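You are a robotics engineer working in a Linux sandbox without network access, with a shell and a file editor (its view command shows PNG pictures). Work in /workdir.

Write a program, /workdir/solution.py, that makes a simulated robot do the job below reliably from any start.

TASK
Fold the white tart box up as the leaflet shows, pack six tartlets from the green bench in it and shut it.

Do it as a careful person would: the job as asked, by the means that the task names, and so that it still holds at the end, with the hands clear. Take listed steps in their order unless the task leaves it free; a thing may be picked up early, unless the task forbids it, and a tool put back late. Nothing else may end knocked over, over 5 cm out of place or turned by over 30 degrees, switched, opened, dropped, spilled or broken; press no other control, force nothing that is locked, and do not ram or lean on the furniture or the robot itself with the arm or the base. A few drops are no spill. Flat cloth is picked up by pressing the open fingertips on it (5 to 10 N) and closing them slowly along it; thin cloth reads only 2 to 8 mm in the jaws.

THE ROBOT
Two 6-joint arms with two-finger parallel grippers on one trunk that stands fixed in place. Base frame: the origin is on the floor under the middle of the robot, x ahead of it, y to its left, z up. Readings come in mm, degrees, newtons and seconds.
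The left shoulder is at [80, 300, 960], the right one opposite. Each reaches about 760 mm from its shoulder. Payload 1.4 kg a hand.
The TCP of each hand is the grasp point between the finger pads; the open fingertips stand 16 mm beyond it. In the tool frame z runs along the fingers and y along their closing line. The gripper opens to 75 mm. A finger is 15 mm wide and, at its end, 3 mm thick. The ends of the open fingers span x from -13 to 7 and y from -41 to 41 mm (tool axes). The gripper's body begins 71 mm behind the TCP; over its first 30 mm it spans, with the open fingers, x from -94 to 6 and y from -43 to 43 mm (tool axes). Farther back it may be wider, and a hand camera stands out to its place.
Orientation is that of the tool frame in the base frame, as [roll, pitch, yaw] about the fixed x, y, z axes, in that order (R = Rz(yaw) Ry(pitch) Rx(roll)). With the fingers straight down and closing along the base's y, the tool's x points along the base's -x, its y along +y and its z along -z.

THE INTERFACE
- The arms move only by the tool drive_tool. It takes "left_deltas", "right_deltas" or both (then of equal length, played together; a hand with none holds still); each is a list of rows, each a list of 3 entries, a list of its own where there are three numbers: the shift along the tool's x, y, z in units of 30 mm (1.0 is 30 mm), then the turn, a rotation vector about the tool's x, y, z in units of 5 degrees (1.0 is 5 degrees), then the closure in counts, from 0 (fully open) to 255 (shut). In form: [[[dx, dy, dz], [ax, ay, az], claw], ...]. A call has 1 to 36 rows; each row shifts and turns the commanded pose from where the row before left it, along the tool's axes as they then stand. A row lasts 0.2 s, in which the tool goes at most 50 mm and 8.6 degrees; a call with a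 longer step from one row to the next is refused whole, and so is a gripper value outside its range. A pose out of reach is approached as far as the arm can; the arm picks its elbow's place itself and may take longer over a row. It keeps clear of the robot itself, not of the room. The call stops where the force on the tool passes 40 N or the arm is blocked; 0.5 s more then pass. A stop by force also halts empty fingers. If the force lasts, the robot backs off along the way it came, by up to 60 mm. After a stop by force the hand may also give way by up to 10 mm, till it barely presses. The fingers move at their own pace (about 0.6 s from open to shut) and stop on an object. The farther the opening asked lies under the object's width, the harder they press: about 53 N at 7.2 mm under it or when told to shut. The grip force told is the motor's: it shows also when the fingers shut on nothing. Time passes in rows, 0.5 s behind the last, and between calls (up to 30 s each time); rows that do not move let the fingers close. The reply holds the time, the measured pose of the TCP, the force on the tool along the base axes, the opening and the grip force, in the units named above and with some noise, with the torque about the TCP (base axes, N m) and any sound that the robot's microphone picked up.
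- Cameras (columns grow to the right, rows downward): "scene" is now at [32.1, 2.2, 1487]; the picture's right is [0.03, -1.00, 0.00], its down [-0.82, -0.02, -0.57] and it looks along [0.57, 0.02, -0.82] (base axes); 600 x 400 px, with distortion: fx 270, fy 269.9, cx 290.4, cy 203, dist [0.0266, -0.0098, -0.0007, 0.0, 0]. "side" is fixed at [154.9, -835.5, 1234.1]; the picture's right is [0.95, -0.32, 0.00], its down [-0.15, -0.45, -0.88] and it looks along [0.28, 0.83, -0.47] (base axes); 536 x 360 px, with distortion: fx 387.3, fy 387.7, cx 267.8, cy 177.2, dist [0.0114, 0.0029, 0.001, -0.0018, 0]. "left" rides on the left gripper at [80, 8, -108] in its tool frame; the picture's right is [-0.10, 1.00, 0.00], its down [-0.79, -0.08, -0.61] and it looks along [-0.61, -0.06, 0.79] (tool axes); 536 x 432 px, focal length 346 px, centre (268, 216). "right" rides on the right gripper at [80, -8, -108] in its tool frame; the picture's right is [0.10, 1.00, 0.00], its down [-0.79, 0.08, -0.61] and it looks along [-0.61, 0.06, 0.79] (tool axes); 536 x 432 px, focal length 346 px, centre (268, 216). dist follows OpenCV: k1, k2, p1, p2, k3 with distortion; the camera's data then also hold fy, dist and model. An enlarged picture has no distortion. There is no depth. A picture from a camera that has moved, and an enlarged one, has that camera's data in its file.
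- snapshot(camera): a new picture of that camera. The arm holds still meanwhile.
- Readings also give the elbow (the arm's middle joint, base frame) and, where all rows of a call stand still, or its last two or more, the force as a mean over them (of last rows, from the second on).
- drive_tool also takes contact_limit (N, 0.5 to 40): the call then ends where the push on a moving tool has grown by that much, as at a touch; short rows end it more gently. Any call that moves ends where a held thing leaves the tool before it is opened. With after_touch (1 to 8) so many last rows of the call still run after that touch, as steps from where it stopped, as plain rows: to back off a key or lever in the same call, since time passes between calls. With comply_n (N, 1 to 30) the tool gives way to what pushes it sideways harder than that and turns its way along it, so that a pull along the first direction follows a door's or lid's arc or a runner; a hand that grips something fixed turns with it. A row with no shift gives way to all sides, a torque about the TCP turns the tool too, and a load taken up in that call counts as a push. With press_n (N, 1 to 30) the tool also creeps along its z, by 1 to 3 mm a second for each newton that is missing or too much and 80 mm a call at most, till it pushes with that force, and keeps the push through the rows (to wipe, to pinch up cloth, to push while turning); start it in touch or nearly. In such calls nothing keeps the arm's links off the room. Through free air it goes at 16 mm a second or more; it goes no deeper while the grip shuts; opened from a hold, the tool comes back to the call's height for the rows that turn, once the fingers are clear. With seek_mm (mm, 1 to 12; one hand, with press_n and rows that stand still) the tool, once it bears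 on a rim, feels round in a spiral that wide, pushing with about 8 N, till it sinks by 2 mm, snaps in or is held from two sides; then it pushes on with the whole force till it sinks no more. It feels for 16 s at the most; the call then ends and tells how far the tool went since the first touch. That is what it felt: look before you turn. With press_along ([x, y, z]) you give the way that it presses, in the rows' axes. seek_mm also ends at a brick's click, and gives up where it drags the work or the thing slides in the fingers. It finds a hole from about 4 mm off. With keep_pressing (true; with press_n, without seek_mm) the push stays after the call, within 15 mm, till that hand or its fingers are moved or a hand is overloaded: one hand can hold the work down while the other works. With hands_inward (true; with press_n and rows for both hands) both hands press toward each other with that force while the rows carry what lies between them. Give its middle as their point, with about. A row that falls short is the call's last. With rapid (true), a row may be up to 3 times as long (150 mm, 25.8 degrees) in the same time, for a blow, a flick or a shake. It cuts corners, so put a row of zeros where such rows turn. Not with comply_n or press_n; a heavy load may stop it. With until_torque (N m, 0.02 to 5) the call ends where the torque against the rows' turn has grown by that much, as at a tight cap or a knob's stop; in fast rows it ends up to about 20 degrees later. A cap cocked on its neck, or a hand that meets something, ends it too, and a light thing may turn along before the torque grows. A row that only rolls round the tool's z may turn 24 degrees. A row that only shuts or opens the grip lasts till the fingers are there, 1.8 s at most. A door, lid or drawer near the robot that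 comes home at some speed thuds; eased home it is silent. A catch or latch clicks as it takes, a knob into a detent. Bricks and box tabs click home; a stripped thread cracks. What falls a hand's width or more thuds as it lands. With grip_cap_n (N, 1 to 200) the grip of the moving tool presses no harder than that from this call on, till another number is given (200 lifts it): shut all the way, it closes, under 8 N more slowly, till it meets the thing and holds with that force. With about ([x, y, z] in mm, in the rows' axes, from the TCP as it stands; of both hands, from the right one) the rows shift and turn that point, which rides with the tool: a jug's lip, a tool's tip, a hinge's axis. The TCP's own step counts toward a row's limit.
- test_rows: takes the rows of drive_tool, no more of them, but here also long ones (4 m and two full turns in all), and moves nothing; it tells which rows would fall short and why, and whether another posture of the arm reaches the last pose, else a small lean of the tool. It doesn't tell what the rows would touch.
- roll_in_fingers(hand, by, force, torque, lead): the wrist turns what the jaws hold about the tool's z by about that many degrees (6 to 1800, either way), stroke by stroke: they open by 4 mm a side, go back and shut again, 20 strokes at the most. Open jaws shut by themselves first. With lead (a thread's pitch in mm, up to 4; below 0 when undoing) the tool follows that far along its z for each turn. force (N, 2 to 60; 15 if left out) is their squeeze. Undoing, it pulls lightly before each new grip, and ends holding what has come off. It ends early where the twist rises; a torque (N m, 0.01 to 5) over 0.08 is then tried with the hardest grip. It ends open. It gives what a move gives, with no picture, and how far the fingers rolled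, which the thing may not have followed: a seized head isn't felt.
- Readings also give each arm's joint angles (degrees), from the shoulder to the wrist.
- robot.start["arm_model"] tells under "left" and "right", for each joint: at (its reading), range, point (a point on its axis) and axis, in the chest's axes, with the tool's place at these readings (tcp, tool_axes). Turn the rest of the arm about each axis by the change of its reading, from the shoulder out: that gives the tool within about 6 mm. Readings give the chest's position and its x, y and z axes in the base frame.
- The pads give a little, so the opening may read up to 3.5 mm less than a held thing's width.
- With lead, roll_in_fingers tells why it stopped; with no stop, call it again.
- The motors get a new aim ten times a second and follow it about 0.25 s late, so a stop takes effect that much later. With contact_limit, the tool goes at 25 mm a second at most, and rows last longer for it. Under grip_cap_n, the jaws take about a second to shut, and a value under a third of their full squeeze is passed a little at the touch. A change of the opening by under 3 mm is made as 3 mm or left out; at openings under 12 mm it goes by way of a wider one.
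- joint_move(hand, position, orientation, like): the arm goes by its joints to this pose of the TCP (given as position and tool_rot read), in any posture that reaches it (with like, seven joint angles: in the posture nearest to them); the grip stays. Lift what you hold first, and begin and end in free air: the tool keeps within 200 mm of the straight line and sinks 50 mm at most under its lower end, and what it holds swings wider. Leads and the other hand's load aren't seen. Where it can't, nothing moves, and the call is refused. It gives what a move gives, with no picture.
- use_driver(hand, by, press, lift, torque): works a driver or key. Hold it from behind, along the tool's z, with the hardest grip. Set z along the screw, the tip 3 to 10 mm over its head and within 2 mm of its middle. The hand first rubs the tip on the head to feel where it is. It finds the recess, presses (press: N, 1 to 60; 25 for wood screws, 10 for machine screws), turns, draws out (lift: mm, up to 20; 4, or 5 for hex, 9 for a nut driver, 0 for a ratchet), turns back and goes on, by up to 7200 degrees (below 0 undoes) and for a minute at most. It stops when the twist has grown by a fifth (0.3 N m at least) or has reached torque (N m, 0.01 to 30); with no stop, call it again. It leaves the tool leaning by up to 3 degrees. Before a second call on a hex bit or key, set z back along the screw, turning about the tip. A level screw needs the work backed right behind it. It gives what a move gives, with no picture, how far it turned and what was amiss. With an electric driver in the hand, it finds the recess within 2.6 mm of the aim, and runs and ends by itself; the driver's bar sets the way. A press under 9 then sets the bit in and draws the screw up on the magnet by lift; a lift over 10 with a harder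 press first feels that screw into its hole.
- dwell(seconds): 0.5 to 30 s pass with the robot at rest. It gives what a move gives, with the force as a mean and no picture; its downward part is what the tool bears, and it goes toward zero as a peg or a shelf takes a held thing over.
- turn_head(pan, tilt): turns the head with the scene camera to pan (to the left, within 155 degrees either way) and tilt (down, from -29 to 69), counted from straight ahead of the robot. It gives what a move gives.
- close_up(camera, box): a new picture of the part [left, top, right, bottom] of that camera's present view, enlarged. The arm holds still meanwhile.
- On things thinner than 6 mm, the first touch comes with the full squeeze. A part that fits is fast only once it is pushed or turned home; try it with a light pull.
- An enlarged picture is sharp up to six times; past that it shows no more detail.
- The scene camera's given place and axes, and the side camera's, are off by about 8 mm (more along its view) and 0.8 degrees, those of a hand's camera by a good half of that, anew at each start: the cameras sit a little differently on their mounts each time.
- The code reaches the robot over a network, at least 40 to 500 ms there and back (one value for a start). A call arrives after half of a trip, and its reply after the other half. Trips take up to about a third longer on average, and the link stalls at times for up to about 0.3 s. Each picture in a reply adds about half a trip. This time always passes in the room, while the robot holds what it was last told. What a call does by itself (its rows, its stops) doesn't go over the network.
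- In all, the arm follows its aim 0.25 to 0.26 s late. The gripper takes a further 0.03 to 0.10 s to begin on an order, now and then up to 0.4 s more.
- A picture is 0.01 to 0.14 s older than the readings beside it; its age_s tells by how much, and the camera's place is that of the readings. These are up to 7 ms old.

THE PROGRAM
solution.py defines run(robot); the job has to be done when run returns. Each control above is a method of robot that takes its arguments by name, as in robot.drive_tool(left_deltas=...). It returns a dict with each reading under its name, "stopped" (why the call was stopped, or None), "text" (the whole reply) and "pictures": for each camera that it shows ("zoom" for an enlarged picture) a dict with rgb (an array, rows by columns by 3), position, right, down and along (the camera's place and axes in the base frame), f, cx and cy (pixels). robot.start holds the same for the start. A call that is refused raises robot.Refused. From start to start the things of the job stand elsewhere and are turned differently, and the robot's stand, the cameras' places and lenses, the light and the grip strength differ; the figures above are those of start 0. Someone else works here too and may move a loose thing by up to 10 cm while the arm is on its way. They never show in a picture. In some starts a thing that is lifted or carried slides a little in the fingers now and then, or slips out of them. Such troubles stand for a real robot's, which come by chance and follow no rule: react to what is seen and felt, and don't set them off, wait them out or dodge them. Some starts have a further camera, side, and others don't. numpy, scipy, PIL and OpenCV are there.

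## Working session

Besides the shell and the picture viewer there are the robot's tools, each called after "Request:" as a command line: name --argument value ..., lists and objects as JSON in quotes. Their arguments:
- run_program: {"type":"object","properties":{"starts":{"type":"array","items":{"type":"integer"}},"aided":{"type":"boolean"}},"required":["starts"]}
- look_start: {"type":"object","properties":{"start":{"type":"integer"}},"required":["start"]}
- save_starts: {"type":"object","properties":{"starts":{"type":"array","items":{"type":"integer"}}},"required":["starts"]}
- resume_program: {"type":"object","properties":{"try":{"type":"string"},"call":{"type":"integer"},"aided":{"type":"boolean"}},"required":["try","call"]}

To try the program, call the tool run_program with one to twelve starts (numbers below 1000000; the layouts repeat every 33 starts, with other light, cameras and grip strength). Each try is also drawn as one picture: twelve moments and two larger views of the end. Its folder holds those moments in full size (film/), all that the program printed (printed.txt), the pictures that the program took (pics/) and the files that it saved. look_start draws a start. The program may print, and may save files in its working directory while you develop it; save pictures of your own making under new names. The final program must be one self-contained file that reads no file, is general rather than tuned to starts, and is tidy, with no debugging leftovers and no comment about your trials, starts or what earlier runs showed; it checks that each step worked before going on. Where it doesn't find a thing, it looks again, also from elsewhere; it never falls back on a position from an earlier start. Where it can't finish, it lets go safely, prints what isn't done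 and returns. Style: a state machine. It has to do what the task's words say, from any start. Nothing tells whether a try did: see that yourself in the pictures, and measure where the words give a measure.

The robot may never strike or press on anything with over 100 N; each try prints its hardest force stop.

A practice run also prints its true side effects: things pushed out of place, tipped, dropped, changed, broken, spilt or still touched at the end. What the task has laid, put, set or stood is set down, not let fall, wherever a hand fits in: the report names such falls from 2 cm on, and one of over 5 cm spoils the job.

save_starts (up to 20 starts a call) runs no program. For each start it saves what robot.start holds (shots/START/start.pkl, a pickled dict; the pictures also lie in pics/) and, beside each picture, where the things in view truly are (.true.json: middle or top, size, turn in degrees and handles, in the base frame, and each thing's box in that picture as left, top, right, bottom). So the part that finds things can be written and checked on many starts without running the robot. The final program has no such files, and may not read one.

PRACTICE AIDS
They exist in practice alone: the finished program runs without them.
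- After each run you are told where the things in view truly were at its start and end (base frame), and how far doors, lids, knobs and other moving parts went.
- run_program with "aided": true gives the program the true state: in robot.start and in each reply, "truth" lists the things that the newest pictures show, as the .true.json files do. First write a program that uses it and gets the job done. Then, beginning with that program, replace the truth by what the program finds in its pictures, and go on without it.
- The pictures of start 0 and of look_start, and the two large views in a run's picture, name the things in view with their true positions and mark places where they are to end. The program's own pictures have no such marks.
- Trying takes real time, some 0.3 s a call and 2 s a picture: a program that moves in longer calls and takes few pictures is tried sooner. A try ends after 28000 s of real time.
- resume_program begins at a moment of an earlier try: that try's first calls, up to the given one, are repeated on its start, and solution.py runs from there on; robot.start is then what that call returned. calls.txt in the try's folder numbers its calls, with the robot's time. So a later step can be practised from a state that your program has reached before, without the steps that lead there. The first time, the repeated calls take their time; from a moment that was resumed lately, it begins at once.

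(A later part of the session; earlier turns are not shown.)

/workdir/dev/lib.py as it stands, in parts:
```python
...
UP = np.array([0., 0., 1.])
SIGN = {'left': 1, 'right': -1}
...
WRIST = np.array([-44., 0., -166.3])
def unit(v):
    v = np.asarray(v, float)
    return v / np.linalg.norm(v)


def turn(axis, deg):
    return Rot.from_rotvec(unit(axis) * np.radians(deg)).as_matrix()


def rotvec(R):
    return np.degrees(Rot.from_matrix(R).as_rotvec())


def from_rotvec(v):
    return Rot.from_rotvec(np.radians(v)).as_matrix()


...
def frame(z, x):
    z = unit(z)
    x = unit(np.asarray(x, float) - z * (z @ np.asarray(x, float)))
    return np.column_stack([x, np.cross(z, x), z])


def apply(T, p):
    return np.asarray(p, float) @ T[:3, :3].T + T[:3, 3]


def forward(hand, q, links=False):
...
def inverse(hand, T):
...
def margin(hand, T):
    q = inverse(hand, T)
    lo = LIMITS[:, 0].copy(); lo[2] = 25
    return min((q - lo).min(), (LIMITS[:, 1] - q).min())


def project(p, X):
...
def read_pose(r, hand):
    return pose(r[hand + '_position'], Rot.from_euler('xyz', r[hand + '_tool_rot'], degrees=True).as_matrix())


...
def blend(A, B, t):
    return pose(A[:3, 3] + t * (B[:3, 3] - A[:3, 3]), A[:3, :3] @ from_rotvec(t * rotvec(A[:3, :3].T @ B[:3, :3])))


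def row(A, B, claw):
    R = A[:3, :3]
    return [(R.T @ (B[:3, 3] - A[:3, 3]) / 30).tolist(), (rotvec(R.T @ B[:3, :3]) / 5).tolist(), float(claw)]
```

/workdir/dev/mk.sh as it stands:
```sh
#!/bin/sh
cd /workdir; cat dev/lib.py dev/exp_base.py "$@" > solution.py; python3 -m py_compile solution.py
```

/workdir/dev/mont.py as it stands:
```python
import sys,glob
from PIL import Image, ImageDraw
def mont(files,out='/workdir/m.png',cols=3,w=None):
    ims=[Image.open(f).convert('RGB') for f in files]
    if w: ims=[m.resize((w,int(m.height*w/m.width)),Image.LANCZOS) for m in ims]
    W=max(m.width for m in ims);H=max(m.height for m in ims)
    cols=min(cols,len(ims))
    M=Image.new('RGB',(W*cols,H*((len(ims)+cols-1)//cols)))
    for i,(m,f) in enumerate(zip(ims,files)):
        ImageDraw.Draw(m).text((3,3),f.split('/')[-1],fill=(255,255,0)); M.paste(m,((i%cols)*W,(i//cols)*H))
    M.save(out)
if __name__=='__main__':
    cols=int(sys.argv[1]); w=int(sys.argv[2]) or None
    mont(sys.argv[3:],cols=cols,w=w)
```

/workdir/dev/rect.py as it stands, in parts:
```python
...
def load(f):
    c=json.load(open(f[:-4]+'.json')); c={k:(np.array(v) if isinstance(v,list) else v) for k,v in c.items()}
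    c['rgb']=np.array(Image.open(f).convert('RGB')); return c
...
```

```bash
cd /workdir; cat > dev/exp_base.py <<'EOF'

LOG = open('log.txt', 'w')
np.set_printoptions(precision=1, suppress=True, linewidth=200)
def log(*a):
    print(*a, file=LOG); LOG.flush()

BAND=np.array([.5,1.7,1.15,1.4,.85,.95]); MID=np.array([0,-.1,-.3,0,0.2,0])
class Bot:
    def __init__(s, robot):
        s.robot = robot; s.r = robot.start
        s.cmd = {h: read_pose(s.r, h) for h in SIGN}
        s.des = {h: inverse(h,s.cmd[h]) for h in SIGN}
        s.dir = {h: np.zeros(6) for h in SIGN}
        s.claw = {h: (0 if s.r[h+'_grip_width']>70 else 255) for h in SIGN}
        s.data = []
    def pose(s, h): return read_pose(s.r, h)
    def jump(s, h, T):
        s.r = s.robot.joint_move(hand=h, position=T[:3,3].tolist(), orientation=Rot.from_matrix(T[:3,:3]).as_euler('xyz',degrees=True).tolist())
        s.cmd[h] = T.copy(); s.des[h]=inverse(h,s.pose(h)); s.dir[h]=np.clip((inverse(h,T)-s.des[h])/BAND,-1,1)
    def send(s,h,P,**kw):
        for k in range(0,len(P),36):
            Q=[s.cmd[h]]+P[k:k+36]
            s.r=s.robot.drive_tool(**{h+'_deltas':[row(a,b,s.claw[h]) for a,b in zip(Q,Q[1:])]},**kw)
            s.cmd[h]=Q[-1]
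            if s.r['stopped']:
                log('STOPPED',s.r['stopped']); break
        s.data.append((h,s.cmd[h].copy(),s.des[h].copy(),s.dir[h].copy(),{k:v for k,v in s.r.items() if k not in('pictures',)}))
    def go(s, h, path, claw=None, step=25, deg=5, hold=1, joint=False, **kw):
        if isinstance(path, np.ndarray): path=[path]
        if claw is not None: s.claw[h]=claw
        P=[forward(h,s.des[h])]
        for B in path:
            A=P[-1]
            n=int(np.ceil(max(np.linalg.norm(B[:3,3]-A[:3,3])/step, np.linalg.norm(rotvec(A[:3,:3].T@B[:3,:3]))/deg,1e-6)))
            if joint:
                qa,qb=inverse(h,A),inverse(h,B); n=int(n*1.3)+1
                P+=[forward(h,qa+(qb-qa)*(i+1)/n) for i in range(n)]
            else: P+=[blend(A,B,(i+1)/n) for i in range(n)]
        C=[]
        for T in P[1:]:
            q=inverse(h,T)
            if margin(h,T)<2: log('MARGIN',q)
            s.dir[h]=np.clip(s.dir[h]+(q-s.des[h])/.15,-1,1); s.des[h]=q
            C.append(forward(h,q+MID+BAND*s.dir[h]))
        D=[s.cmd[h]]
        for T in C:
            A=D[-1]
            n=int(np.ceil(max(np.linalg.norm(T[:3,3]-A[:3,3])/49, np.linalg.norm(rotvec(A[:3,:3].T@T[:3,:3]))/8.4,1e-6)))
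            D+=[blend(A,T,(i+1)/n) for i in range(n)]
        s.send(h,D[1:]+[D[-1]]*hold,**kw)
        return s.r
    def settle(s,h,n=2,tol=.12):
        for i in range(n):
            q=inverse(h,s.pose(h)); e=s.des[h]-q; qc=inverse(h,s.cmd[h])
            if np.abs(e/[1,1,1,2,2,3]).max()<tol: return
            for j in range(6):
                if abs(e[j])>tol*.7:
                    if np.sign(e[j])==np.sign(s.dir[h][j]) and abs(s.dir[h][j])>.9: qc[j]+=e[j]
                    else:
                        s.dir[h][j]=np.sign(e[j]); qc[j]=s.des[h][j]+MID[j]+.85*BAND[j]*s.dir[h][j]
            T=forward(h,qc)
            s.send(h,[blend(s.cmd[h],T,.5),T,T])
    def rel(s,h,d,**kw):
        T=forward(h,s.des[h]);T[:3,3]+=d
        return s.go(h,T,**kw)
    def show(s,h,tag=''):
        M=s.pose(h);C=forward(h,s.des[h])
        log(tag,h[0],'pos',M[:3,3],'err',M[:3,3]-C[:3,3],'rot',rotvec(M[:3,:3]@C[:3,:3].T),'dq',inverse(h,M)-s.des[h],'F',np.array(s.r.get(h+'_mean force',s.r[h+'_ft_force'])),'w',s.r[h+'_grip_width'])
    def zoom(s,X,mm=150,cam='scene'):
        p=s.cams[cam] if hasattr(s,'cams') else s.robot.start['pictures'][cam]
        u,v=project(p,X); k=p['f']*mm/np.linalg.norm(X-p['position'])
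        H,W=p['rgb'].shape[:2]
        r=s.robot.close_up(camera=cam,box=[float(max(u-k,0)),float(max(v-k*2/3,0)),float(min(u+k,W)),float(min(v+k*2/3,H))])
        return r
    def angles(s,r=None):
        return {t['name'][15:]:t['now'] for t in (r or s.r).get('truth',[]) if 'now' in t and 'tart box' in t['name']}
    def save(s): pickle.dump(s.data,open('data.pkl','wb'))
def true_box(r):
    for t in r['truth']:
        if t['name']=='white tart box':
            return pose([t['centre'][0],t['centre'][1],750],turn(UP,t['yaw']))
EOF
cat > dev/e2.py <<'EOF'
def run(robot):
    b=Bot(robot); B=true_box(robot.start); shots=[]
    park={h:pose([250,480*SIGN[h],1020],frame([0,0,-1],[-1,-.5*SIGN[h],0])) for h in SIGN}
    b.jump('left',park['left']);b.jump('right',park['right'])
    shots.append(('scene',b.zoom(apply(B,[0,60,0]),330)))
    rng=np.random.default_rng(0)
    for h in ('right','left'):
        for claw in (0,128,255):
            b.go(h,park[h],claw=claw,hold=4)
        n=0
        while n<(16 if h=='right' else 10):
            tilt=rng.uniform(0,50); az=rng.uniform(0,360)
            R=turn([np.cos(az),np.sin(az),0],tilt)@turn(UP,rng.uniform(0,360))@frame([0,0,-1],[-1,0,0])
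            al=R@unit([-.68,0,.73]); 
            if al[2]>-.7: continue
            aim=apply(B,[rng.uniform(-50,50),rng.uniform(-60,200),0]); cam=aim-al*rng.uniform(260,400)
            al2=R@unit([-.45,0,.89]); cam=aim-al2*rng.uniform(280,400)
            T=pose(cam-R@[80,0,-108],R)
            if margin(h,T)<10 or T[2,3]<830 or apply(T,WRIST)[0]>520 or T[0,3]>520 or T[0,3]<250 or cam[0]>520: continue
            qa,qb=b.des[h],inverse(h,T)
            mid=[forward(h,qa+(qb-qa)*t) for t in np.linspace(0,1,10)]
            if min(M[2,3] for M in mid)<820 or max(M[0,3] for M in mid)>540: continue
            n+=1
            b.go(h,T,joint=True,hold=2);b.show(h,'go')
            b.settle(h);b.show(h,'  set')
            shots.append((h,robot.snapshot(camera=h)))
        b.jump(h,park[h])
    b.save(); pickle.dump((B,shots),open('shots.pkl','wb'))
EOF
dev/mk.sh dev/e2.py; cat > dev/last.sh <<'EOF'
#!/bin/sh
cd /workdir; cat $(ls -d runs/* | tail -1)/log.txt | sed 's/  */ /g; s/\[ /[/g; s/ \]/]/g'
EOF
chmod +x dev/last.sh
```

```text
(no output)
```

Request:
run_program --starts '[0,1,7]' --aided true

```text
start 0: the program ran to its end; ended at 260 s after 122 calls; force stops 0; side effects: none; picture: runs/005_start0/film.png
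truly, at the start (base frame, mm): white tart box middle [441.0, -94.0, 751.0], turned 165.0 degrees; tartlet middle [388.0, 171.0, 760.0], turned -89.0 degrees; white tart box inside top [441.0, -96.0, 753.0], turned 165.0 degrees; tartlet middle [389.0, 295.0, 760.0], turned -41.0 degrees; tartlet middle [580.0, 150.0, 760.0], turned 87.0 degrees; tartlet middle [463.0, 152.0, 760.0], turned -25.0 degrees; tartlet middle [619.0, 256.0, 760.0], turned 123.0 degrees; tartlet middle [482.0, 294.0, 760.0], turned 22.0 degrees; white tart box right side middle [317.0, -60.0, 751.0], turned to 0.0 degrees (shut 90.0, open 0.0); white tart box right back ear middle [290.0, -160.0, 751.0], turned to 0.0 degrees (shut 90.0, open 0.0); white tart box right front ear middle [345.0, 41.0, 751.0], turned to -0.0 degrees (shut 90.0, open 0.0); white tart box back wall middle [414.0, -194.0, 751.0], turned to -0.0 degrees (shut 90.0, open 0.0); white tart box right lid wing middle [273.0, -261.0, 751.0], turned to 0.0 degrees (shut 90.0, open 0.0); white tart box front wall middle [468.0, 6.0, 751.0], turned to -0.0 degrees (shut 90.0, open 0.0); white tart box wall top middle [476.0, 33.0, 751.0], turned to -0.0 degrees (shut 90.0, open 0.0); white tart box inner wall middle [483.0, 59.0, 751.0], turned to -0.0 degrees (shut 90.0, open 0.0)
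truly, at the end (base frame, mm): white tart box middle [441.0, -94.0, 751.0], turned 165.0 degrees; tartlet middle [388.0, 171.0, 760.0], turned -89.0 degrees; white tart box inside top [441.0, -96.0, 753.0], turned 165.0 degrees; tartlet middle [389.0, 295.0, 760.0], turned -41.0 degrees; tartlet middle [580.0, 150.0, 760.0], turned 87.0 degrees; tartlet middle [463.0, 152.0, 760.0], turned -25.0 degrees; tartlet middle [619.0, 256.0, 760.0], turned 123.0 degrees; tartlet middle [482.0, 294.0, 760.0], turned 22.0 degrees; white tart box lid flap middle [363.0, -380.0, 751.0], turned to 0.0 degrees (shut 90.0, open 0.0); forked post middle [370.0, -680.0, 793.0], turned -90.0 degrees; white tart box right lid wing middle [273.0, -261.0, 751.0], turned to 0.0 degrees (shut 90.0, open 0.0); white tart box lid middle [388.0, -289.0, 751.0], turned to -0.0 degrees (shut 90.0, open 0.0); forked post middle [370.0, -750.0, 793.0], turned -90.0 degrees; apple ring middle [473.0, -656.0, 760.0], turned -90.0 degrees; white tart box left lid wing middle [501.0, -323.0, 751.0], turned to 0.0 degrees (shut 90.0, open 0.0); white tart box right back ear middle [290.0, -160.0, 751.0], turned to 0.0 degrees (shut 90.0, open 0.0)
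truly, parts that move: white tart box right side turns from 90 (shut) to 0 (open) degrees: 0 at the start, 0 to 0 on the way, 0 at the end; white tart box right back ear turns from 90 (shut) to 0 (open) degrees: 0 at the start, 0 to 0 on the way, 0 at the end; white tart box right front ear turns from 90 (shut) to 0 (open) degrees: -0 at the start, -0 to -0 on the way, -0 at the end; white tart box back wall turns from 90 (shut) to 0 (open) degrees: -0 at the start, -0 to -0 on the way, -0 at the end; white tart box right lid wing turns from 90 (shut) to 0 (open) degrees: 0 at the start, 0 to 0 on the way, 0 at the end; white tart box front wall turns from 90 (shut) to 0 (open) degrees: -0 at the start, -0 to -0 on the way, -0 at the end; white tart box wall top turns from 90 (shut) to 0 (open) degrees: -0 at the start, -0 to -0 on the way, -0 at the end; white tart box inner wall turns from 90 (shut) to 0 (open) degrees: -0 at the start, -0 to -0 on the way, -0 at the end

start 1: the program ran to its end; ended at 237 s after 122 calls; force stops 0; side effects: none; picture: runs/005_start1/film.png
truly, at the start (base frame, mm): white tart box middle [448.0, -202.0, 751.0], turned 150.0 degrees; tartlet middle [623.0, 151.0, 760.0], turned 139.0 degrees; white tart box inside top [447.0, -204.0, 753.0], turned 150.0 degrees; tartlet middle [371.0, 73.0, 760.0], turned -89.0 degrees; tartlet middle [561.0, 40.0, 760.0], turned 91.0 degrees; tartlet middle [385.0, 154.0, 760.0], turned -71.0 degrees; tartlet middle [484.0, 44.0, 760.0], turned -24.0 degrees; tartlet middle [474.0, 154.0, 760.0], turned 26.0 degrees; white tart box right side middle [336.0, -138.0, 751.0], turned to 0.0 degrees (shut 90.0, open 0.0); white tart box right back ear middle [285.0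, -228.0, 751.0], turned to 0.0 degrees (shut 90.0, open 0.0); white tart box right front ear middle [388.0, -47.0, 751.0], turned to -0.0 degrees (shut 90.0, open 0.0); white tart box back wall middle [396.0, -292.0, 751.0], turned to -0.0 degrees (shut 90.0, open 0.0); white tart box right lid wing middle [243.0, -322.0, 751.0], turned to 0.0 degrees (shut 90.0, open 0.0); white tart box front wall middle [499.0, -112.0, 751.0], turned to -0.0 degrees (shut 90.0, open 0.0); white tart box wall top middle [513.0, -88.0, 751.0], turned to -0.0 degrees (shut 90.0, open 0.0); white tart box inner wall middle [526.0, -64.0, 751.0], turned to -0.0 degrees (shut 90.0, open 0.0)
truly, at the end (base frame, mm): white tart box middle [448.0, -202.0, 751.0], turned 150.0 degrees; tartlet middle [623.0, 151.0, 760.0], turned 139.0 degrees; white tart box inside top [447.0, -204.0, 753.0], turned 150.0 degrees; tartlet middle [371.0, 73.0, 760.0], turned -89.0 degrees; tartlet middle [561.0, 40.0, 760.0], turned 91.0 degrees; tartlet middle [385.0, 154.0, 760.0], turned -71.0 degrees; tartlet middle [484.0, 44.0, 760.0], turned -24.0 degrees; tartlet middle [474.0, 154.0, 760.0], turned 26.0 degrees; white tart box lid flap middle [301.0, -460.0, 751.0], turned to 0.0 degrees (shut 90.0, open 0.0); white tart box lid middle [348.0, -378.0, 751.0], turned to -0.0 degrees (shut 90.0, open 0.0); white tart box right lid wing middle [243.0, -322.0, 751.0], turned to 0.0 degrees (shut 90.0, open 0.0); white tart box left lid wing middle [449.0, -439.0, 751.0], turned to 0.0 degrees (shut 90.0, open 0.0); white tart box back wall middle [396.0, -292.0, 751.0], turned to -0.0 degrees (shut 90.0, open 0.0); blue cooling block middle [325.0, 745.0, 785.0], turned 0.0 degrees; white tart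 box right back ear middle [285.0, -228.0, 751.0], turned to 0.0 degrees (shut 90.0, open 0.0); white tart box left back ear middle [508.0, -355.0, 751.0], turned to 0.0 degrees (shut 90.0, open 0.0)
truly, parts that move: white tart box right side turns from 90 (shut) to 0 (open) degrees: 0 at the start, 0 to 0 on the way, 0 at the end; white tart box right back ear turns from 90 (shut) to 0 (open) degrees: 0 at the start, 0 to 0 on the way, 0 at the end; white tart box right front ear turns from 90 (shut) to 0 (open) degrees: -0 at the start, -0 to -0 on the way, -0 at the end; white tart box back wall turns from 90 (shut) to 0 (open) degrees: -0 at the start, -0 to -0 on the way, -0 at the end; white tart box right lid wing turns from 90 (shut) to 0 (open) degrees: 0 at the start, 0 to 0 on the way, 0 at the end; white tart box front wall turns from 90 (shut) to 0 (open) degrees: -0 at the start, -0 to -0 on the way, -0 at the end; white tart box wall top turns from 90 (shut) to 0 (open) degrees: -0 at the start, -0 to -0 on the way, -0 at the end; white tart box inner wall turns from 90 (shut) to 0 (open) degrees: -0 at the start, -0 to -0 on the way, -0 at the end

start 7: the program ran to its end; ended at 252 s after 120 calls; force stops 0; side effects: none; picture: runs/005_start7/film.png
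truly, at the start (base frame, mm): white tart box middle [451.0, -178.0, 751.0], turned 173.0 degrees; tartlet middle [392.0, 79.0, 760.0], turned -86.0 degrees; white tart box inside top [451.0, -179.0, 753.0], turned 173.0 degrees; tartlet middle [586.0, 162.0, 760.0], turned 109.0 degrees; tartlet middle [479.0, 58.0, 760.0], turned -22.0 degrees; tartlet middle [635.0, 66.0, 760.0], turned 97.0 degrees; tartlet middle [481.0, 143.0, 760.0], turned 34.0 degrees; tartlet middle [392.0, 176.0, 760.0], turned -58.0 degrees; white tart box right front ear middle [337.0, -57.0, 751.0], turned to -0.0 degrees (shut 90.0, open 0.0); white tart box right side middle [324.0, -161.0, 751.0], turned to 0.0 degrees (shut 90.0, open 0.0); white tart box front wall middle [464.0, -75.0, 751.0], turned to -0.0 degrees (shut 90.0, open 0.0); white tart box wall top middle [468.0, -47.0, 751.0], turned to -0.0 degrees (shut 90.0, open 0.0); white tart box right back ear middle [311.0, -264.0, 751.0], turned to 0.0 degrees (shut 90.0, open 0.0); white tart box inner wall middle [472.0, -20.0, 751.0], turned to -0.0 degrees (shut 90.0, open 0.0); white tart box back wall middle [438.0, -280.0, 751.0], turned to -0.0 degrees (shut 90.0, open 0.0); white tart box right lid wing middle [308.0, -366.0, 751.0], turned to 0.0 degrees (shut 90.0, open 0.0)
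truly, at the end (base frame, mm): white tart box middle [451.0, -178.0, 751.0], turned 173.0 degrees; tartlet middle [392.0, 79.0, 760.0], turned -86.0 degrees; white tart box inside top [451.0, -179.0, 753.0], turned 173.0 degrees; tartlet middle [586.0, 162.0, 760.0], turned 109.0 degrees; tartlet middle [479.0, 58.0, 760.0], turned -22.0 degrees; tartlet middle [635.0, 66.0, 760.0], turned 97.0 degrees; tartlet middle [481.0, 143.0, 760.0], turned 34.0 degrees; tartlet middle [392.0, 176.0, 760.0], turned -58.0 degrees; white tart box right lid wing middle [308.0, -366.0, 751.0], turned to 0.0 degrees (shut 90.0, open 0.0); white tart box lid flap middle [413.0, -471.0, 751.0], turned to 0.0 degrees (shut 90.0, open 0.0); white tart box lid middle [425.0, -378.0, 751.0], turned to 0.0 degrees (shut 90.0, open 0.0); white tart box right back ear middle [311.0, -264.0, 751.0], turned to 0.0 degrees (shut 90.0, open 0.0); blue cooling block middle [325.0, 745.0, 785.0], turned 0.0 degrees; white tart box back wall middle [438.0, -280.0, 751.0], turned to -0.0 degrees (shut 90.0, open 0.0); forked post middle [370.0, -780.0, 793.0], turned -90.0 degrees; white tart box left lid wing middle [542.0, -396.0, 751.0], turned to 0.0 degrees (shut 90.0, open 0.0)
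truly, parts that move: white tart box right front ear turns from 90 (shut) to 0 (open) degrees: -0 at the start, -0 to -0 on the way, -0 at the end; white tart box right side turns from 90 (shut) to 0 (open) degrees: 0 at the start, 0 to 0 on the way, 0 at the end; white tart box front wall turns from 90 (shut) to 0 (open) degrees: -0 at the start, -0 to -0 on the way, -0 at the end; white tart box wall top turns from 90 (shut) to 0 (open) degrees: -0 at the start, -0 to -0 on the way, -0 at the end; white tart box right back ear turns from 90 (shut) to 0 (open) degrees: 0 at the start, 0 to 0 on the way, 0 at the end; white tart box inner wall turns from 90 (shut) to 0 (open) degrees: -0 at the start, -0 to -0 on the way, -0 at the end; white tart box back wall turns from 90 (shut) to 0 (open) degrees: -0 at the start, -0 to -0 on the way, -0 at the end; white tart box right lid wing turns from 90 (shut) to 0 (open) degrees: 0 at the start, 0 to 0 on the way, 0 at the end
```

```bash
cd /workdir; ls runs; dev/last.sh | sed 's/pos [^e]*//; s/ F .*//' | head -34; python3 dev/mont.py 5 360 $(ls runs/005*/pics/*_right.png | head -16) $(ls runs/005*/pics/*_left.png | tail -4)
```

```text
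002_start0
003_start0
004_start0
005_start0
005_start1
005_start7
go r err [2.9 1. -1.1] rot [0.1 -0.1 0.3] dq [0.1 0.6 -0.6 0. -0.1 -0.1]
 set r err [-2.5 0.9 -0.4] rot [0.1 0.4 -0.1] dq [0.1 -0.2 0.4 0.1 -0. 0.2]
go r err [-2.3 0.8 3.3] rot [0.2 0.2 0.] dq [-0. -0.3 -0.4 0.9 -0.2 -0.]
 set r err [0.5 -0.5 0.7] rot [-0.2 -0.3 0.1] dq [0. -0.2 0.1 -0.2 0.2 -0.1]
go r err [-1.5 -1.3 -2.4] rot [-0.7 0.8 -0.1] dq [0.1 0.3 -0.1 0.6 0.6 0.1]
 set r err [-0.1 0.6 -0.6] rot [0.1 -0. 0.3] dq [0.1 0.1 -0. -0.1 -0.1 -0.3]
go r err [2.2 0.7 3.3] rot [0.3 -0.6 -0.1] dq [0. -0.3 -0.2 -0.3 -0. 0.2]
 set r err [1.4 1.1 5.3] rot [0.1 -0.9 0.1] dq [0.2 -0.8 -0.2 0.2 0.1 -0.1]
go r err [-0.4 0.2 -4.2] rot [-0.8 0.5 0.2] dq [0.2 0.4 -0.1 0. 0.9 -0.2]
 set r err [1.5 1.4 2.5] rot [0. -0.8 0.4] dq [0.2 -0.1 -0.2 -0.3 -0.2 -0.2]
go r err [-1.6 0.3 1.] rot [0. 0.6 0.5] dq [0.1 0.4 -0.7 1. -0.1 -0.4]
 set r err [0.7 -1.5 -0.] rot [-0.1 0.1 -0.3] dq [-0.2 0.1 -0.2 0.1 0.1 0.1]
go r err [1.9 0.2 0.2] rot [0.2 -0.3 0.4] dq [-0.1 0. -0.2 -0.2 -0.1 -0.5]
 set r err [0.8 0.4 0.] rot [0.2 -0.4 -0.2] dq [-0. -0.2 0.2 -0.4 -0. 0.2]
go r err [0.5 -2. -3.5] rot [-0.5 0.3 0.] dq [-0. 0.5 -0.2 -0.4 0.6 0.1]
 set r err [1.3 -0.9 0.7] rot [-0.1 -0.2 -0.1] dq [-0. 0.1 -0.4 0. -0. 0.1]
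go r err [-0.4 0.6 5.1] rot [0.4 -0.1 0.2] dq [-0. -0.5 -0.5 0.8 -0.3 -0.2]
 set r err [-0.1 0.1 0.9] rot [-0.1 0.1 -0.2] dq [0. 0.1 -0.3 0.4 0. 0.2]
go r err [1.4 -2. 3.2] rot [-0.8 -0.9 0.] dq [-0.1 -0.5 -0.4 -0.1 0.4 -0.2]
 set r err [0.6 -0.3 -1.3] rot [0.2 0.3 -0.3] dq [-0.1 0.3 0.1 -0.2 -0.1 0.2]
go r err [0.2 -0.8 -1.2] rot [0.1 0.6 -0.1] dq [-0.1 0.7 -0.7 0.6 -0. -0.]
 set r err [1.4 -0.7 0.] rot [0. -0.4 0.] dq [-0.1 -0. 0. -0.4 -0.1 -0.1]
go r err [3.7 -2.2 5.2] rot [-0.9 -1.4 0.2] dq [0.1 -0.7 -0.3 -0.6 0.6 -0.2]
 set r err [-0.5 0. 0.3] rot [-0.2 0.1 0.1] dq [0.1 -0.1 0.1 0.1 0.2 -0.]
go r err [-2.9 0.7 -0.8] rot [-0.2 0.4 0.3] dq [0.3 -0.2 0.6 0. -0.2 0.]
 set r err [1.6 0.7 -0.6] rot [-0.1 -0.2 -0.] dq [-0. 0.4 -0.4 -0.1 0.2 0.]
go r err [2.7 -1. 3.1] rot [-0.2 -1. 0.4] dq [-0. -0.5 0.2 -0.5 0.7 -0.4]
 set r err [-0.3 0.2 0.2] rot [0.1 0.2 0.2] dq [-0. -0.1 -0. 0.1 -0.2 -0.3]
go r err [-0.5 -2.4 2.2] rot [-0.6 -0.1 0.2] dq [-0.1 -0.2 -0.3 0.4 0.6 -0.3]
 set r err [1.6 0.1 2.] rot [0.3 0. 0.] dq [-0.1 0.4 -0.9 0.6 -0.3 -0.1]
go r err [2.9 0.9 -2.4] rot [-0.3 0.2 0.4] dq [-0.1 0.8 -0.4 -0.3 0.1 -0.5]
 set r err [-1.3 -0.9 -0.2] rot [-0. 0.1 0.] dq [-0. -0.3 0.4 0. -0. -0.]
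go l err [-3.7 0.3 -8.3] rot [0.9 0.8 -0.1] dq [0.3 0.5 0.8 -0.2 0.1 0.2]
 set l err [0.6 -0.3 4.2] rot [-0.4 -0.4 0.2] dq [-0. -0.4 -0.2 -0. 0. 0.1]
```

View /workdir/m.png

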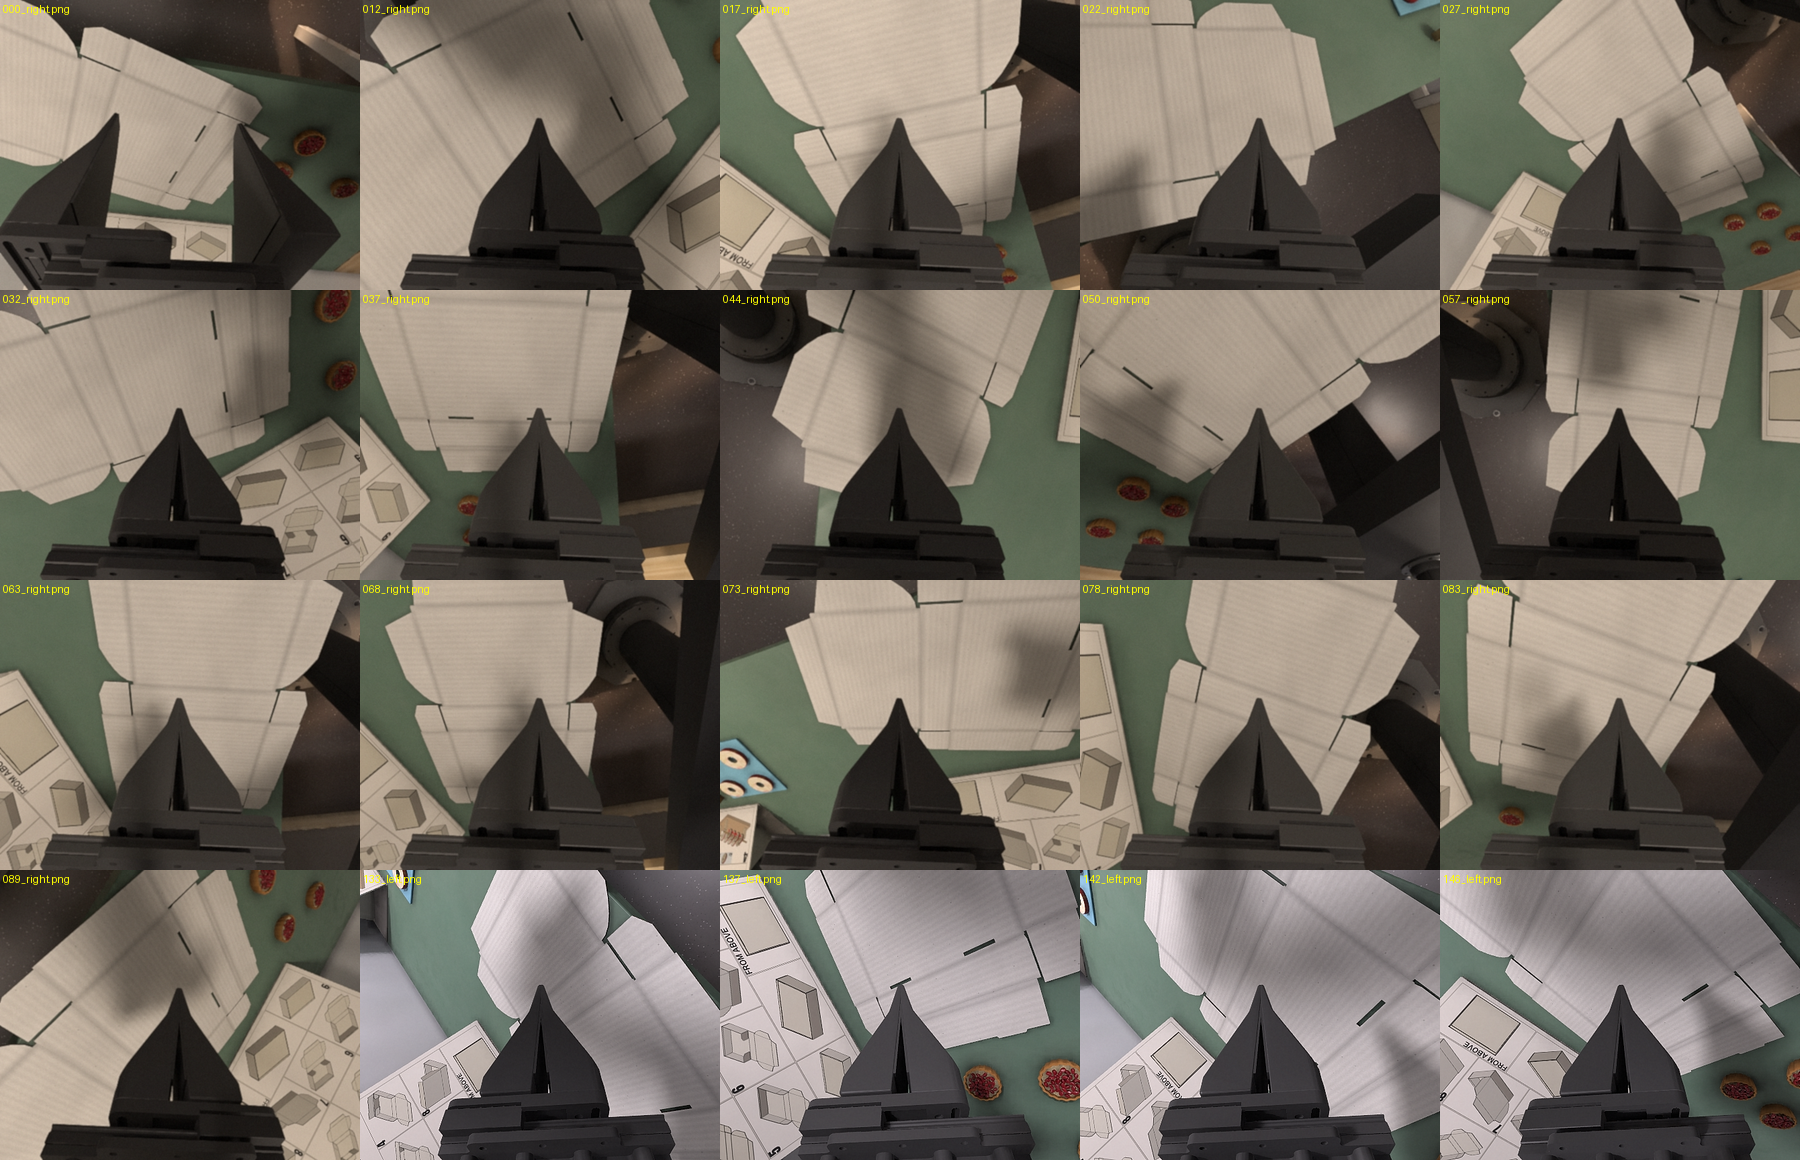

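```bash
cd /workdir/dev; cat > fitflat.py <<'EOF'
from lib import *
from scipy.optimize import least_squares
from scipy.ndimage import map_coordinates
np.set_printoptions(precision=2, suppress=True, linewidth=200)
HALF=np.array([(0,-180.7),(39.5,-180.7),(41.5,-184),(72,-184),(73.5,-180.7),(97,-180.7),(100.5,-131),(105,-127.5),(106.5,-134.5),(140.5,-134.5),(150.5,-115),(150.5,-76.3),(152.3,-76.3),(152.3,75.8),(150.5,75.8),(150.5,112),(140,131.5),(107,131.5),(103.5,128.5),(100,134),(104,135.5),(111,139),(121,149),(131,163),(139.7,179),(139.7,252),(100,268),(100,275.5),(93.5,276),(82.5,315),(0,315)],float)
SKIP={1,3,6,7,11,13,17,18,19,26,27}
TOP=2.8
def samples(half=HALF,step=5):
    P=[];N=[];I=[]
    for i,(a,b) in enumerate(zip(half,half[1:])):
        if i in SKIP: continue
        L=np.linalg.norm(b-a);d=(b-a)/L;n=np.array([d[1],-d[0]])
        k=max(int((L-4)/step),1)
        for t in (np.arange(k)+.5)/k:
            p=a+d*(2+t*(L-4))
            for s in (1,-1):
                P.append([s*p[0],p[1],TOP]);N.append([s*n[0],n[1],0]);I.append((i,s,(2+t*(L-4))/L))
    return np.array(P),np.array(N),np.array(I)
def cam_pose(p): return pose(p['position'],np.column_stack([p['right'],p['down'],p['along']]))
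def ortho(T):
    T=T.copy();T[:3,:3]=Rot.from_matrix(T[:3,:3]).as_matrix();return T
def pix(p,M,P):
    X=apply(M,P);return np.stack([p['cx']+p['f']*X[:,0]/X[:,2],p['cy']+p['f']*X[:,1]/X[:,2]],-1)
def free(uv,W=536,H=432):
    u,v=uv.T
    return (u>3)&(u<W-4)&(v>3)&(v<350)&(np.abs(u-268)>np.minimum((v-150)*.72,125))
def fit(p,M,search=True,free=free,half=HALF):
    P,N,I=samples(half)
    red=np.log(p['rgb'][...,0].astype(np.float32)+15)
    if search:
        g=cv2.GaussianBlur(red,(0,0),3);best=(-9,M)
        for roll in range(-6,7,2):
            M1=pose([0,0,0],turn(UP,roll))@M
            uv=pix(p,M1,P[::2]);n=pix(p,M1,P[::2]+N[::2])-uv;n/=np.linalg.norm(n,axis=1)[:,None]
            for du in range(-48,49,5):
                for dv in range(-48,49,5):
                    q=uv+[du,dv];ok=free(q)
                    a=np.clip((q-5*n)[ok].round().astype(int),0,[535,431]);b=np.clip((q+5*n)[ok].round().astype(int),0,[535,431])
                    sc=np.clip(g[a[:,1],a[:,0]]-g[b[:,1],b[:,0]],-.2,.5).sum()/(ok.sum()+15)
                    if sc>best[0]: best=(sc,pose([0,0,0],from_rotvec(np.degrees([-dv/p['f']/1.1,du/p['f']/1.1,0])))@M1)
        M=best[1]
    g=cv2.GaussianBlur(p['rgb'][...,0].astype(np.float32),(0,0),.8)
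    for rng in (16,12,8,5,3,3):
        uv=pix(p,M,P);T=np.c_[-N[:,1],N[:,0],N[:,2]]
        t=pix(p,M,P+T)-uv;t/=np.linalg.norm(t,axis=1)[:,None];n=np.c_[t[:,1],-t[:,0]]
        n*=np.sign(((pix(p,M,P+N)-uv)*n).sum(1))[:,None]
        s=np.arange(-rng-1,rng+1.1,.5)
        Q=uv[:,None]+n[:,None]*s[None,:,None]
        v=map_coordinates(g,[Q[...,1],Q[...,0]],order=1,mode='nearest')
        d=v[:,:-2]-v[:,2:];k=np.clip(d.argmax(1),1,d.shape[1]-2);r=np.arange(len(k))
        a,b,c=d[r,k-1],d[r,k],d[r,k+1]
        off=s[k+1]+.5*np.clip(.5*(a-c)/np.minimum(a-2*b+c,-1e-6),-1,1)
        E=uv+n*off[:,None];ok=free(E)&free(uv)&(b>6)
        M0=M
        f=lambda x:(((pix(p,pose(x[:3],from_rotvec(x[3:]))@M0,P[ok])-E[ok])*n[ok]).sum(1))
        o=least_squares(f,np.zeros(6),loss='cauchy',f_scale=rng/6)
        M=pose(o.x[:3],from_rotvec(o.x[3:]))@M0
    return M,dict(E=E[ok],n=n[ok],I=I[ok],res=o.fun,seen=free(uv).sum())
if __name__=='__main__':
    out=[]
    for s in (0,1,7):
        B,shots=pickle.load(open(f'../runs/005_start{s}/shots.pkl','rb'))
        for h,r in shots:
            if h=='scene': continue
            p=r['pictures'][h];C=ortho(cam_pose(p));M0=np.linalg.inv(C)@B
            M,info=fit(p,M0)
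            good=(np.abs(info['res'])<1).sum()/info['seen']
            out.append((s,h,{k:v for k,v in r.items() if k!='pictures'},{k:v for k,v in p.items() if k!='rgb'},B,M,info,good))
    pickle.dump(out,open('fits.pkl','wb'))
    print(np.array([o[-1] for o in out]))
EOF
time python3 fitflat.py
cat > ba.py <<'EOF'
from fitflat import *
from scipy.sparse import lil_matrix
out=[o for o in pickle.load(open('fits.pkl','rb')) if o[-1]>.7]
nh=HALF.size
def res(x):
    H=HALF+x[:nh].reshape(-1,2);R=[]
    for k,o in enumerate(out):
        y=x[nh+6*k:nh+6*k+6];M=pose(y[:3],from_rotvec(y[3:]))@o[5];I=o[6]['I'];i=I[:,0].astype(int)
        p=H[i]+(H[i+1]-H[i])*I[:,2:];P=np.c_[p[:,0]*I[:,1],p[:,1],np.full(len(p),TOP)]
        R.append(((pix(o[3],M,P)-o[6]['E'])*o[6]['n']).sum(1))
    R.append(x[:nh]*.5)
    return np.concatenate(R)
n=nh+6*len(out);m=len(res(np.zeros(n)));S=lil_matrix((m,n));S[:,:nh]=1;a=0
for k,o in enumerate(out):
    b=a+len(o[6]['E']);S[a:b,nh+6*k:nh+6*k+6]=1;a=b
o=least_squares(res,np.zeros(n),jac_sparsity=S,loss='soft_l1',f_scale=.3,max_nfev=25)
print(np.median(np.abs(res(np.zeros(n)))),np.median(np.abs(o.fun)))
print([tuple(v) for v in (HALF+o.x[:nh].reshape(-1,2)).round(1).tolist()])
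EOF
time python3 ba.py
```

```text
[0.96 0.89 0.97 0.93 0.92 1.   0.9  0.97 0.93 0.92 0.93 0.97 0.92 0.89 0.96 0.92 0.96 1.   0.93 0.34 0.97 0.93 0.97 0.98 0.92 1.   0.89 0.97 0.96 0.95 0.96 1.   0.9  0.96 0.92 0.93 0.93 0.93 0.97
 0.94 0.97 0.96 1.   1.   0.98 0.96 1.   1.   0.97 0.96 0.99 1.   0.92 0.97 1.   0.98 0.98 0.94 1.   0.9  0.95 0.96 0.94 0.95 0.95 1.   0.95 0.97 1.   1.   0.99 0.98 0.97 1.   0.94 1.   0.99 0.95]
0.11079290100382995 0.08018199864311604
[(0.0, -180.7), (39.5, -180.7), (41.5, -183.7), (72.0, -183.7), (73.5, -180.7), (97.9, -180.8), (101.0, -131.0), (105.0, -127.5), (106.5, -134.7), (140.3, -134.7), (150.3, -114.6), (150.2, -76.3), (152.1, -76.3), (152.1, 75.8), (150.1, 75.8), (150.2, 111.8), (140.2, 131.9), (107.0, 131.9), (103.5, 128.5), (100.0, 134.0), (104.2, 135.0), (111.6, 137.5), (122.7, 149.0), (131.7, 162.8), (139.7, 178.7), (139.6, 252.3), (100.0, 268.0), (100.0, 275.5), (93.8, 276.1), (82.6, 315.1), (0.0, 315.0)]
real	0m20.007s
user	0m19.732s
sys	0m0.211s

real	0m20.790s
user	0m20.548s
sys	0m0.265s
```

```bash
cd /workdir/dev; python3 - <<'EOF'
import re
s=open('fitflat.py').read()
new="HALF=np.array([(0.0, -180.7), (39.5, -180.7), (41.5, -183.7), (72.0, -183.7), (73.5, -180.7), (97.9, -180.8), (101.0, -131.0), (105.0, -127.5), (106.5, -134.7), (140.3, -134.7), (150.3, -114.6), (150.2, -76.3), (152.1, -76.3), (152.1, 75.8), (150.1, 75.8), (150.2, 111.8), (140.2, 131.9), (107.0, 131.9), (103.5, 128.5), (100.0, 134.0), (104.2, 135.0), (111.6, 137.5), (122.7, 149.0), (131.7, 162.8), (139.7, 178.7), (139.6, 252.3), (100.0, 268.0), (100.0, 275.5), (93.8, 276.1), (82.6, 315.1), (0.0, 315.0)])"
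s=re.sub(r"HALF=np.array.*",new,s,1);open('fitflat.py','w').write(s)
EOF
python3 fitflat.py >/dev/null
cat > cal.py <<'EOF'
from fitflat import *
out=[o for o in pickle.load(open('fits.pkl','rb')) if o[-1]>.7]
def dT(x): return pose(x[:3],from_rotvec(x[3:6]))
def grav(h,q):
    T,P,A=forward(h,q,True)
    ms=[(1.4,(P[1]+P[2])/2,1),(1.0,(P[2]+P[3])/2,2),(.45,P[3]*.4+P[4]*.6,3),(.4,apply(T,[-44,0,-140]),4),(.55,apply(T,[-35,0,-85]),5)]
    t=np.zeros(6)
    for m,c,k in ms:
        for j in range(k+1): t[j]+=np.cross((c-P[j])/1000,[0,0,-9.81*m])@A[j]
    return t
def pred(h,r,p,x,mode):
    T=read_pose(r,h);q=inverse(h,T);X=np.linalg.inv(T)@ortho(cam_pose(p))
    dq=x[6:12].copy()
    if 'g' in mode: dq+=grav(h,q)*x[12:18]
    if 's' in mode: dq+=np.tanh(grav(h,q)/.05)*x[18:24]
    if 'k' in mode: dq+=(q-[0,40,90,30,90,0])/100*x[24:30]
    Tt=forward(h,q+dq)
    if 'b' in mode:
        c=np.array([60,300*SIGN[h],960]);Tt=pose(c,np.eye(3))@dT(x[30:36])@pose(-c,np.eye(3))@Tt
    return Tt@X@dT(x[:6]),Tt
if __name__=='__main__':
  for s in (0,1,7):
    for h in ('right','left'):
        O=[o for o in out if o[0]==s and o[1]==h]
        if s==0 and h=='right':
            for o in O:
                C=o[4]@np.linalg.inv(o[5]);T=read_pose(o[2],h);Tt=C@np.linalg.inv(ortho(cam_pose(o[3])))@T
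                print(inverse(h,T).round(),inverse(h,Tt)-inverse(h,T),Tt[:3,3]-T[:3,3],rotvec(T[:3,:3].T@Tt[:3,:3]))
        for mode in ('','g','gs','gk','gb','gskb'):
            def f(x,raw=False):
                R=[]
                for o in O:
                    C=o[4]@dT(np.r_[x[36:38],0,0,0,x[38]])@np.linalg.inv(o[5]);Cp,Tt=pred(h,o[2],o[3],x,mode)
                    Tm=C@np.linalg.inv(Cp)@Tt
                    R.append(np.r_[Tm[:3,3]-Tt[:3,3],rotvec(Tm[:3,:3]@Tt[:3,:3].T)*4])
                if raw: return np.array(R)/[1,1,1,4,4,4]
                return np.r_[np.ravel(R),x[:3]/4,x[3:6]/.5,x[6:36]/5,x[36:39]*2]
            o=least_squares(f,np.zeros(39));x=o.x
            print(s,h,mode,'rms',f(x,True).std(0))
            if mode=='g': print('    he',x[:6],'off',x[6:12],'g',x[12:18])
EOF
python3 cal.py
```

```text
<stdin>:4: DeprecationWarning: 'count' is passed as positional argument
Traceback (most recent call last):
  File "/workdir/dev/cal.py", line 27, in <module>
    C=o[4]@np.linalg.inv(o[5]);T=read_pose(o[2],h);Tt=C@np.linalg.inv(ortho(cam_pose(o[3])))@T
                                 ~~~~~~~~~^^^^^^^^
  File "/workdir/dev/lib.py", line 116, in read_pose
    return pose(r[hand + '_position'], Rot.from_euler('xyz', r[hand + '_tool_rot'], degrees=True).as_matrix())
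                ~^^^^^^^^^^^^^^^^^^^^
KeyError: 'right_position'
```

```bash
cd /workdir/dev; python3 - <<'EOF'
s=open('cal.py').read()
s=s.replace("def dT(x)","""XS={}
for s_ in (0,1,7):
    d=pickle.load(open(f'../shots/{s_}/start.pkl','rb'))
    for h in SIGN: XS[s_,h]=np.linalg.inv(read_pose(d,h))@ortho(cam_pose(d['pictures'][h]))
for o in out:
    T=ortho(cam_pose(o[3]))@np.linalg.inv(XS[o[0],o[1]])
    o[2][o[1]+'_position']=T[:3,3];o[2][o[1]+'_tool_rot']=Rot.from_matrix(T[:3,:3]).as_euler('xyz',degrees=True)
def dT(x)""")
s=s.replace("  for s in (0,1,7):\n    for h","  print(list(out[0][2].keys()));print([XS[k][:3,3] for k in XS])\n  for s in (0,1,7):\n    for h")
open('cal.py','w').write(s)
EOF
python3 cal.py
```

```text
['stopped', 'text', 'taken', 'truth', 'right_position', 'right_tool_rot']
[array([  79.71,    9.15, -108.69]), array([  80.17,   -6.49, -108.63]), array([  81.21,    7.1 , -108.16]), array([  80.54,   -8.64, -108.29]), array([  81.09,    7.34, -108.43]), array([  80.78,   -8.74, -108.74])]
[ 3. 48. 70. 76. 56. 48.] [ 0.13  1.05 -1.76  0.91  0.17 -2.42] [ 1.51 -0.45 -1.  ] [ 0.31  0.02 -2.41]
[  9.  24.  95.  65.  90. -45.] [ 0.14  0.46 -0.82  0.58 -0.1  -2.45] [2.85 0.27 0.69] [-0.22  0.09 -2.59]
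[ 54.  -1. 138.  46. 138. -98.] [-0.33  0.41  0.43 -1.    0.35 -3.29] [ 2.34  0.68 -2.57] [-0.19  0.3  -2.96]
[  6.   5.  98.  76.  93. -25.] [ 0.4   0.55 -0.51  0.16 -0.37 -2.31] [ 2.51  1.56 -0.35] [-0.41 -0.01 -2.72]
[17. 27. 78. 72. 75. 53.] [ 0.14  0.82 -1.09  0.73  0.2  -2.43] [ 0.12 -0.7  -1.08] [ 0.5   0.14 -2.45]
[ 34.  32.  74.  75.  89. -35.] [-0.56  0.49 -0.31  0.65  0.14 -3.06] [ 2.95 -5.16 -1.4 ] [-0.39  0.74 -2.5 ]
[-26.  12. 120.  54.  56.  60.] [ 0.79  0.42 -0.58  0.14 -0.17 -1.62] [0.99 3.25 0.32] [ 0.32  0.3  -2.28]
[ 30.  36.  74.  75.  89. -87.] [-0.57 -0.03  0.54 -0.24  0.33 -2.58] [ 2.56 -4.35 -1.98] [-0.25  0.29 -2.01]
[  2. -18. 126.  54.  66. 108.] [ 0.18  0.79 -0.18 -0.27  0.2  -2.39] [ 0.11  0.87 -2.67] [ 0.31 -0.25 -2.41]
[  9.  22.  88.  68.  93. -60.] [ 0.22  0.43 -0.39  0.65 -0.08 -2.55] [ 0.75  0.82 -0.75] [-0.63  0.25 -2.81]
[  5.   1. 109.  70.  90. -61.] [-0.08  0.64 -0.4   0.45 -0.12 -2.55] [ 1.69 -0.76 -0.94] [-0.67  0.21 -2.48]
[16.  9. 98. 75. 94. 42.] [ 0.08  0.73 -0.59 -0.03  0.12 -2.17] [ 2.02 -0.68 -0.99] [ 0.16 -0.01 -2.26]
[ 24.  16.  99.  62. 109. -60.] [-0.12  0.37 -0.08  0.23 -0.03 -2.55] [ 1.41 -1.01 -1.32] [-0.49  0.24 -2.61]
[ 22.  21.  95.  64.  91. -66.] [-0.44  0.4  -0.34  0.67 -0.12 -2.89] [ 1.47 -2.84 -0.76] [-0.73  0.18 -2.47]
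[ 17.  -3. 143.   8.  62.  78.] [-0.4   0.47 -0.6   1.03  0.3  -2.83] [ 0.14 -3.33 -2.76] [ 0.73 -0.35 -2.1 ]
[  8.  17.  99.  65.  89. -72.] [ 0.12  0.47 -0.44  0.61 -0.1  -2.52] [ 1.21  0.54 -0.71] [-0.64  0.1  -2.62]
0 right  rms [0.77 1.93 0.86 0.18 0.2  0.19]
0 right g rms [0.66 1.96 0.81 0.18 0.19 0.2 ]
    he [ 1.11 -0.24 -0.22 -0.05  0.15  0.02] off [-0.13  0.3  -0.05  0.22  0.09 -2.35] g [ 0.   -0.01  0.01  0.5   0.17  0.98]
0 right gs rms [0.63 1.96 0.88 0.16 0.17 0.19]
0 right gk rms [0.55 1.3  0.82 0.19 0.21 0.28]
0 right gb rms [0.83 1.33 0.5  0.1  0.19 0.19]
0 right gskb rms [0.59 0.97 0.55 0.08 0.2  0.21]
0 left  rms [1.85 1.7  1.58 0.19 0.16 0.22]
0 left g rms [1.71 1.46 1.15 0.29 0.17 0.21]
    he [ 1.63  7.13  8.71 -0.48 -0.33 -0.3 ] off [ 1.6  -2.31  1.8  -4.54  0.69  0.11] g [-0.    0.14  0.2  -0.56  0.59  1.73]
0 left gs rms [1.69 1.4  1.05 0.3  0.18 0.23]
0 left gk rms [1.44 0.96 1.21 0.26 0.21 0.25]
0 left gb rms [0.86 0.56 0.48 0.12 0.13 0.14]
0 left gskb rms [0.77 0.57 0.45 0.13 0.13 0.11]
1 right  rms [1.   1.23 0.36 0.37 0.17 0.19]
1 right g rms [0.93 1.25 0.48 0.29 0.19 0.18]
    he [-0.79  0.83  5.56 -0.39  0.11  0.18] off [-1.34 -0.25  0.86 -0.47 -2.01  6.65] g [-0.    0.03 -0.02  0.05 -1.46 -0.54]
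1 right gs rms [0.95 1.26 0.54 0.27 0.19 0.18]
1 right gk rms [0.77 1.1  0.48 0.29 0.19 0.2 ]
1 right gb rms [0.96 1.02 0.4  0.11 0.15 0.19]
1 right gskb rms [0.78 0.9  0.35 0.12 0.13 0.18]
1 left  rms [1.48 1.47 1.35 0.09 0.1  0.15]
1 left g rms [1.4  1.26 1.05 0.17 0.11 0.14]
    he [-3.98 -1.43 -1.73 -0.55  0.16  0.35] off [ 0.94 -2.09  4.55 -3.43  0.98 -4.91] g [ 0.    0.1  -0.36 -0.97 -0.48  0.57]
1 left gs rms [1.41 1.25 1.03 0.17 0.11 0.14]
1 left gk rms [0.99 0.74 0.76 0.14 0.14 0.12]
1 left gb rms [1.23 0.89 0.49 0.11 0.12 0.16]
1 left gskb rms [0.86 0.57 0.29 0.09 0.09 0.11]
7 right  rms [1.02 1.33 0.58 0.26 0.24 0.18]
7 right g rms [0.94 1.34 0.54 0.26 0.21 0.18]
    he [ 2.22  1.71 -5.7  -0.31  0.12 -0.04] off [-0.01 -0.59 -0.4  -1.24 -0.51 -2.77] g [ 0.    0.04  0.29  0.32 -0.19 -0.51]
7 right gs rms [0.91 1.31 0.59 0.23 0.19 0.17]
7 right gk rms [0.87 1.25 0.49 0.25 0.22 0.19]
7 right gb rms [0.66 1.   0.42 0.11 0.2  0.17]
7 right gskb rms [0.66 0.95 0.35 0.12 0.16 0.17]
7 left  rms [1.51 1.17 1.66 0.1  0.12 0.2 ]
7 left g rms [1.34 1.22 1.11 0.15 0.16 0.19]
    he [-3.14  3.15 -5.69 -0.53  0.1   0.26] off [ 0.76 -2.32 -3.99 -3.16  0.82 -4.36] g [-0.    0.16  1.26 -0.88 -0.25 -0.72]
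7 left gs rms [1.34 1.23 1.09 0.15 0.16 0.19]
7 left gk rms [1.24 1.15 1.08 0.15 0.18 0.16]
7 left gb rms [1.15 0.81 0.68 0.05 0.04 0.15]
7 left gskb rms [1.13 0.71 0.63 0.06 0.06 0.12]
```

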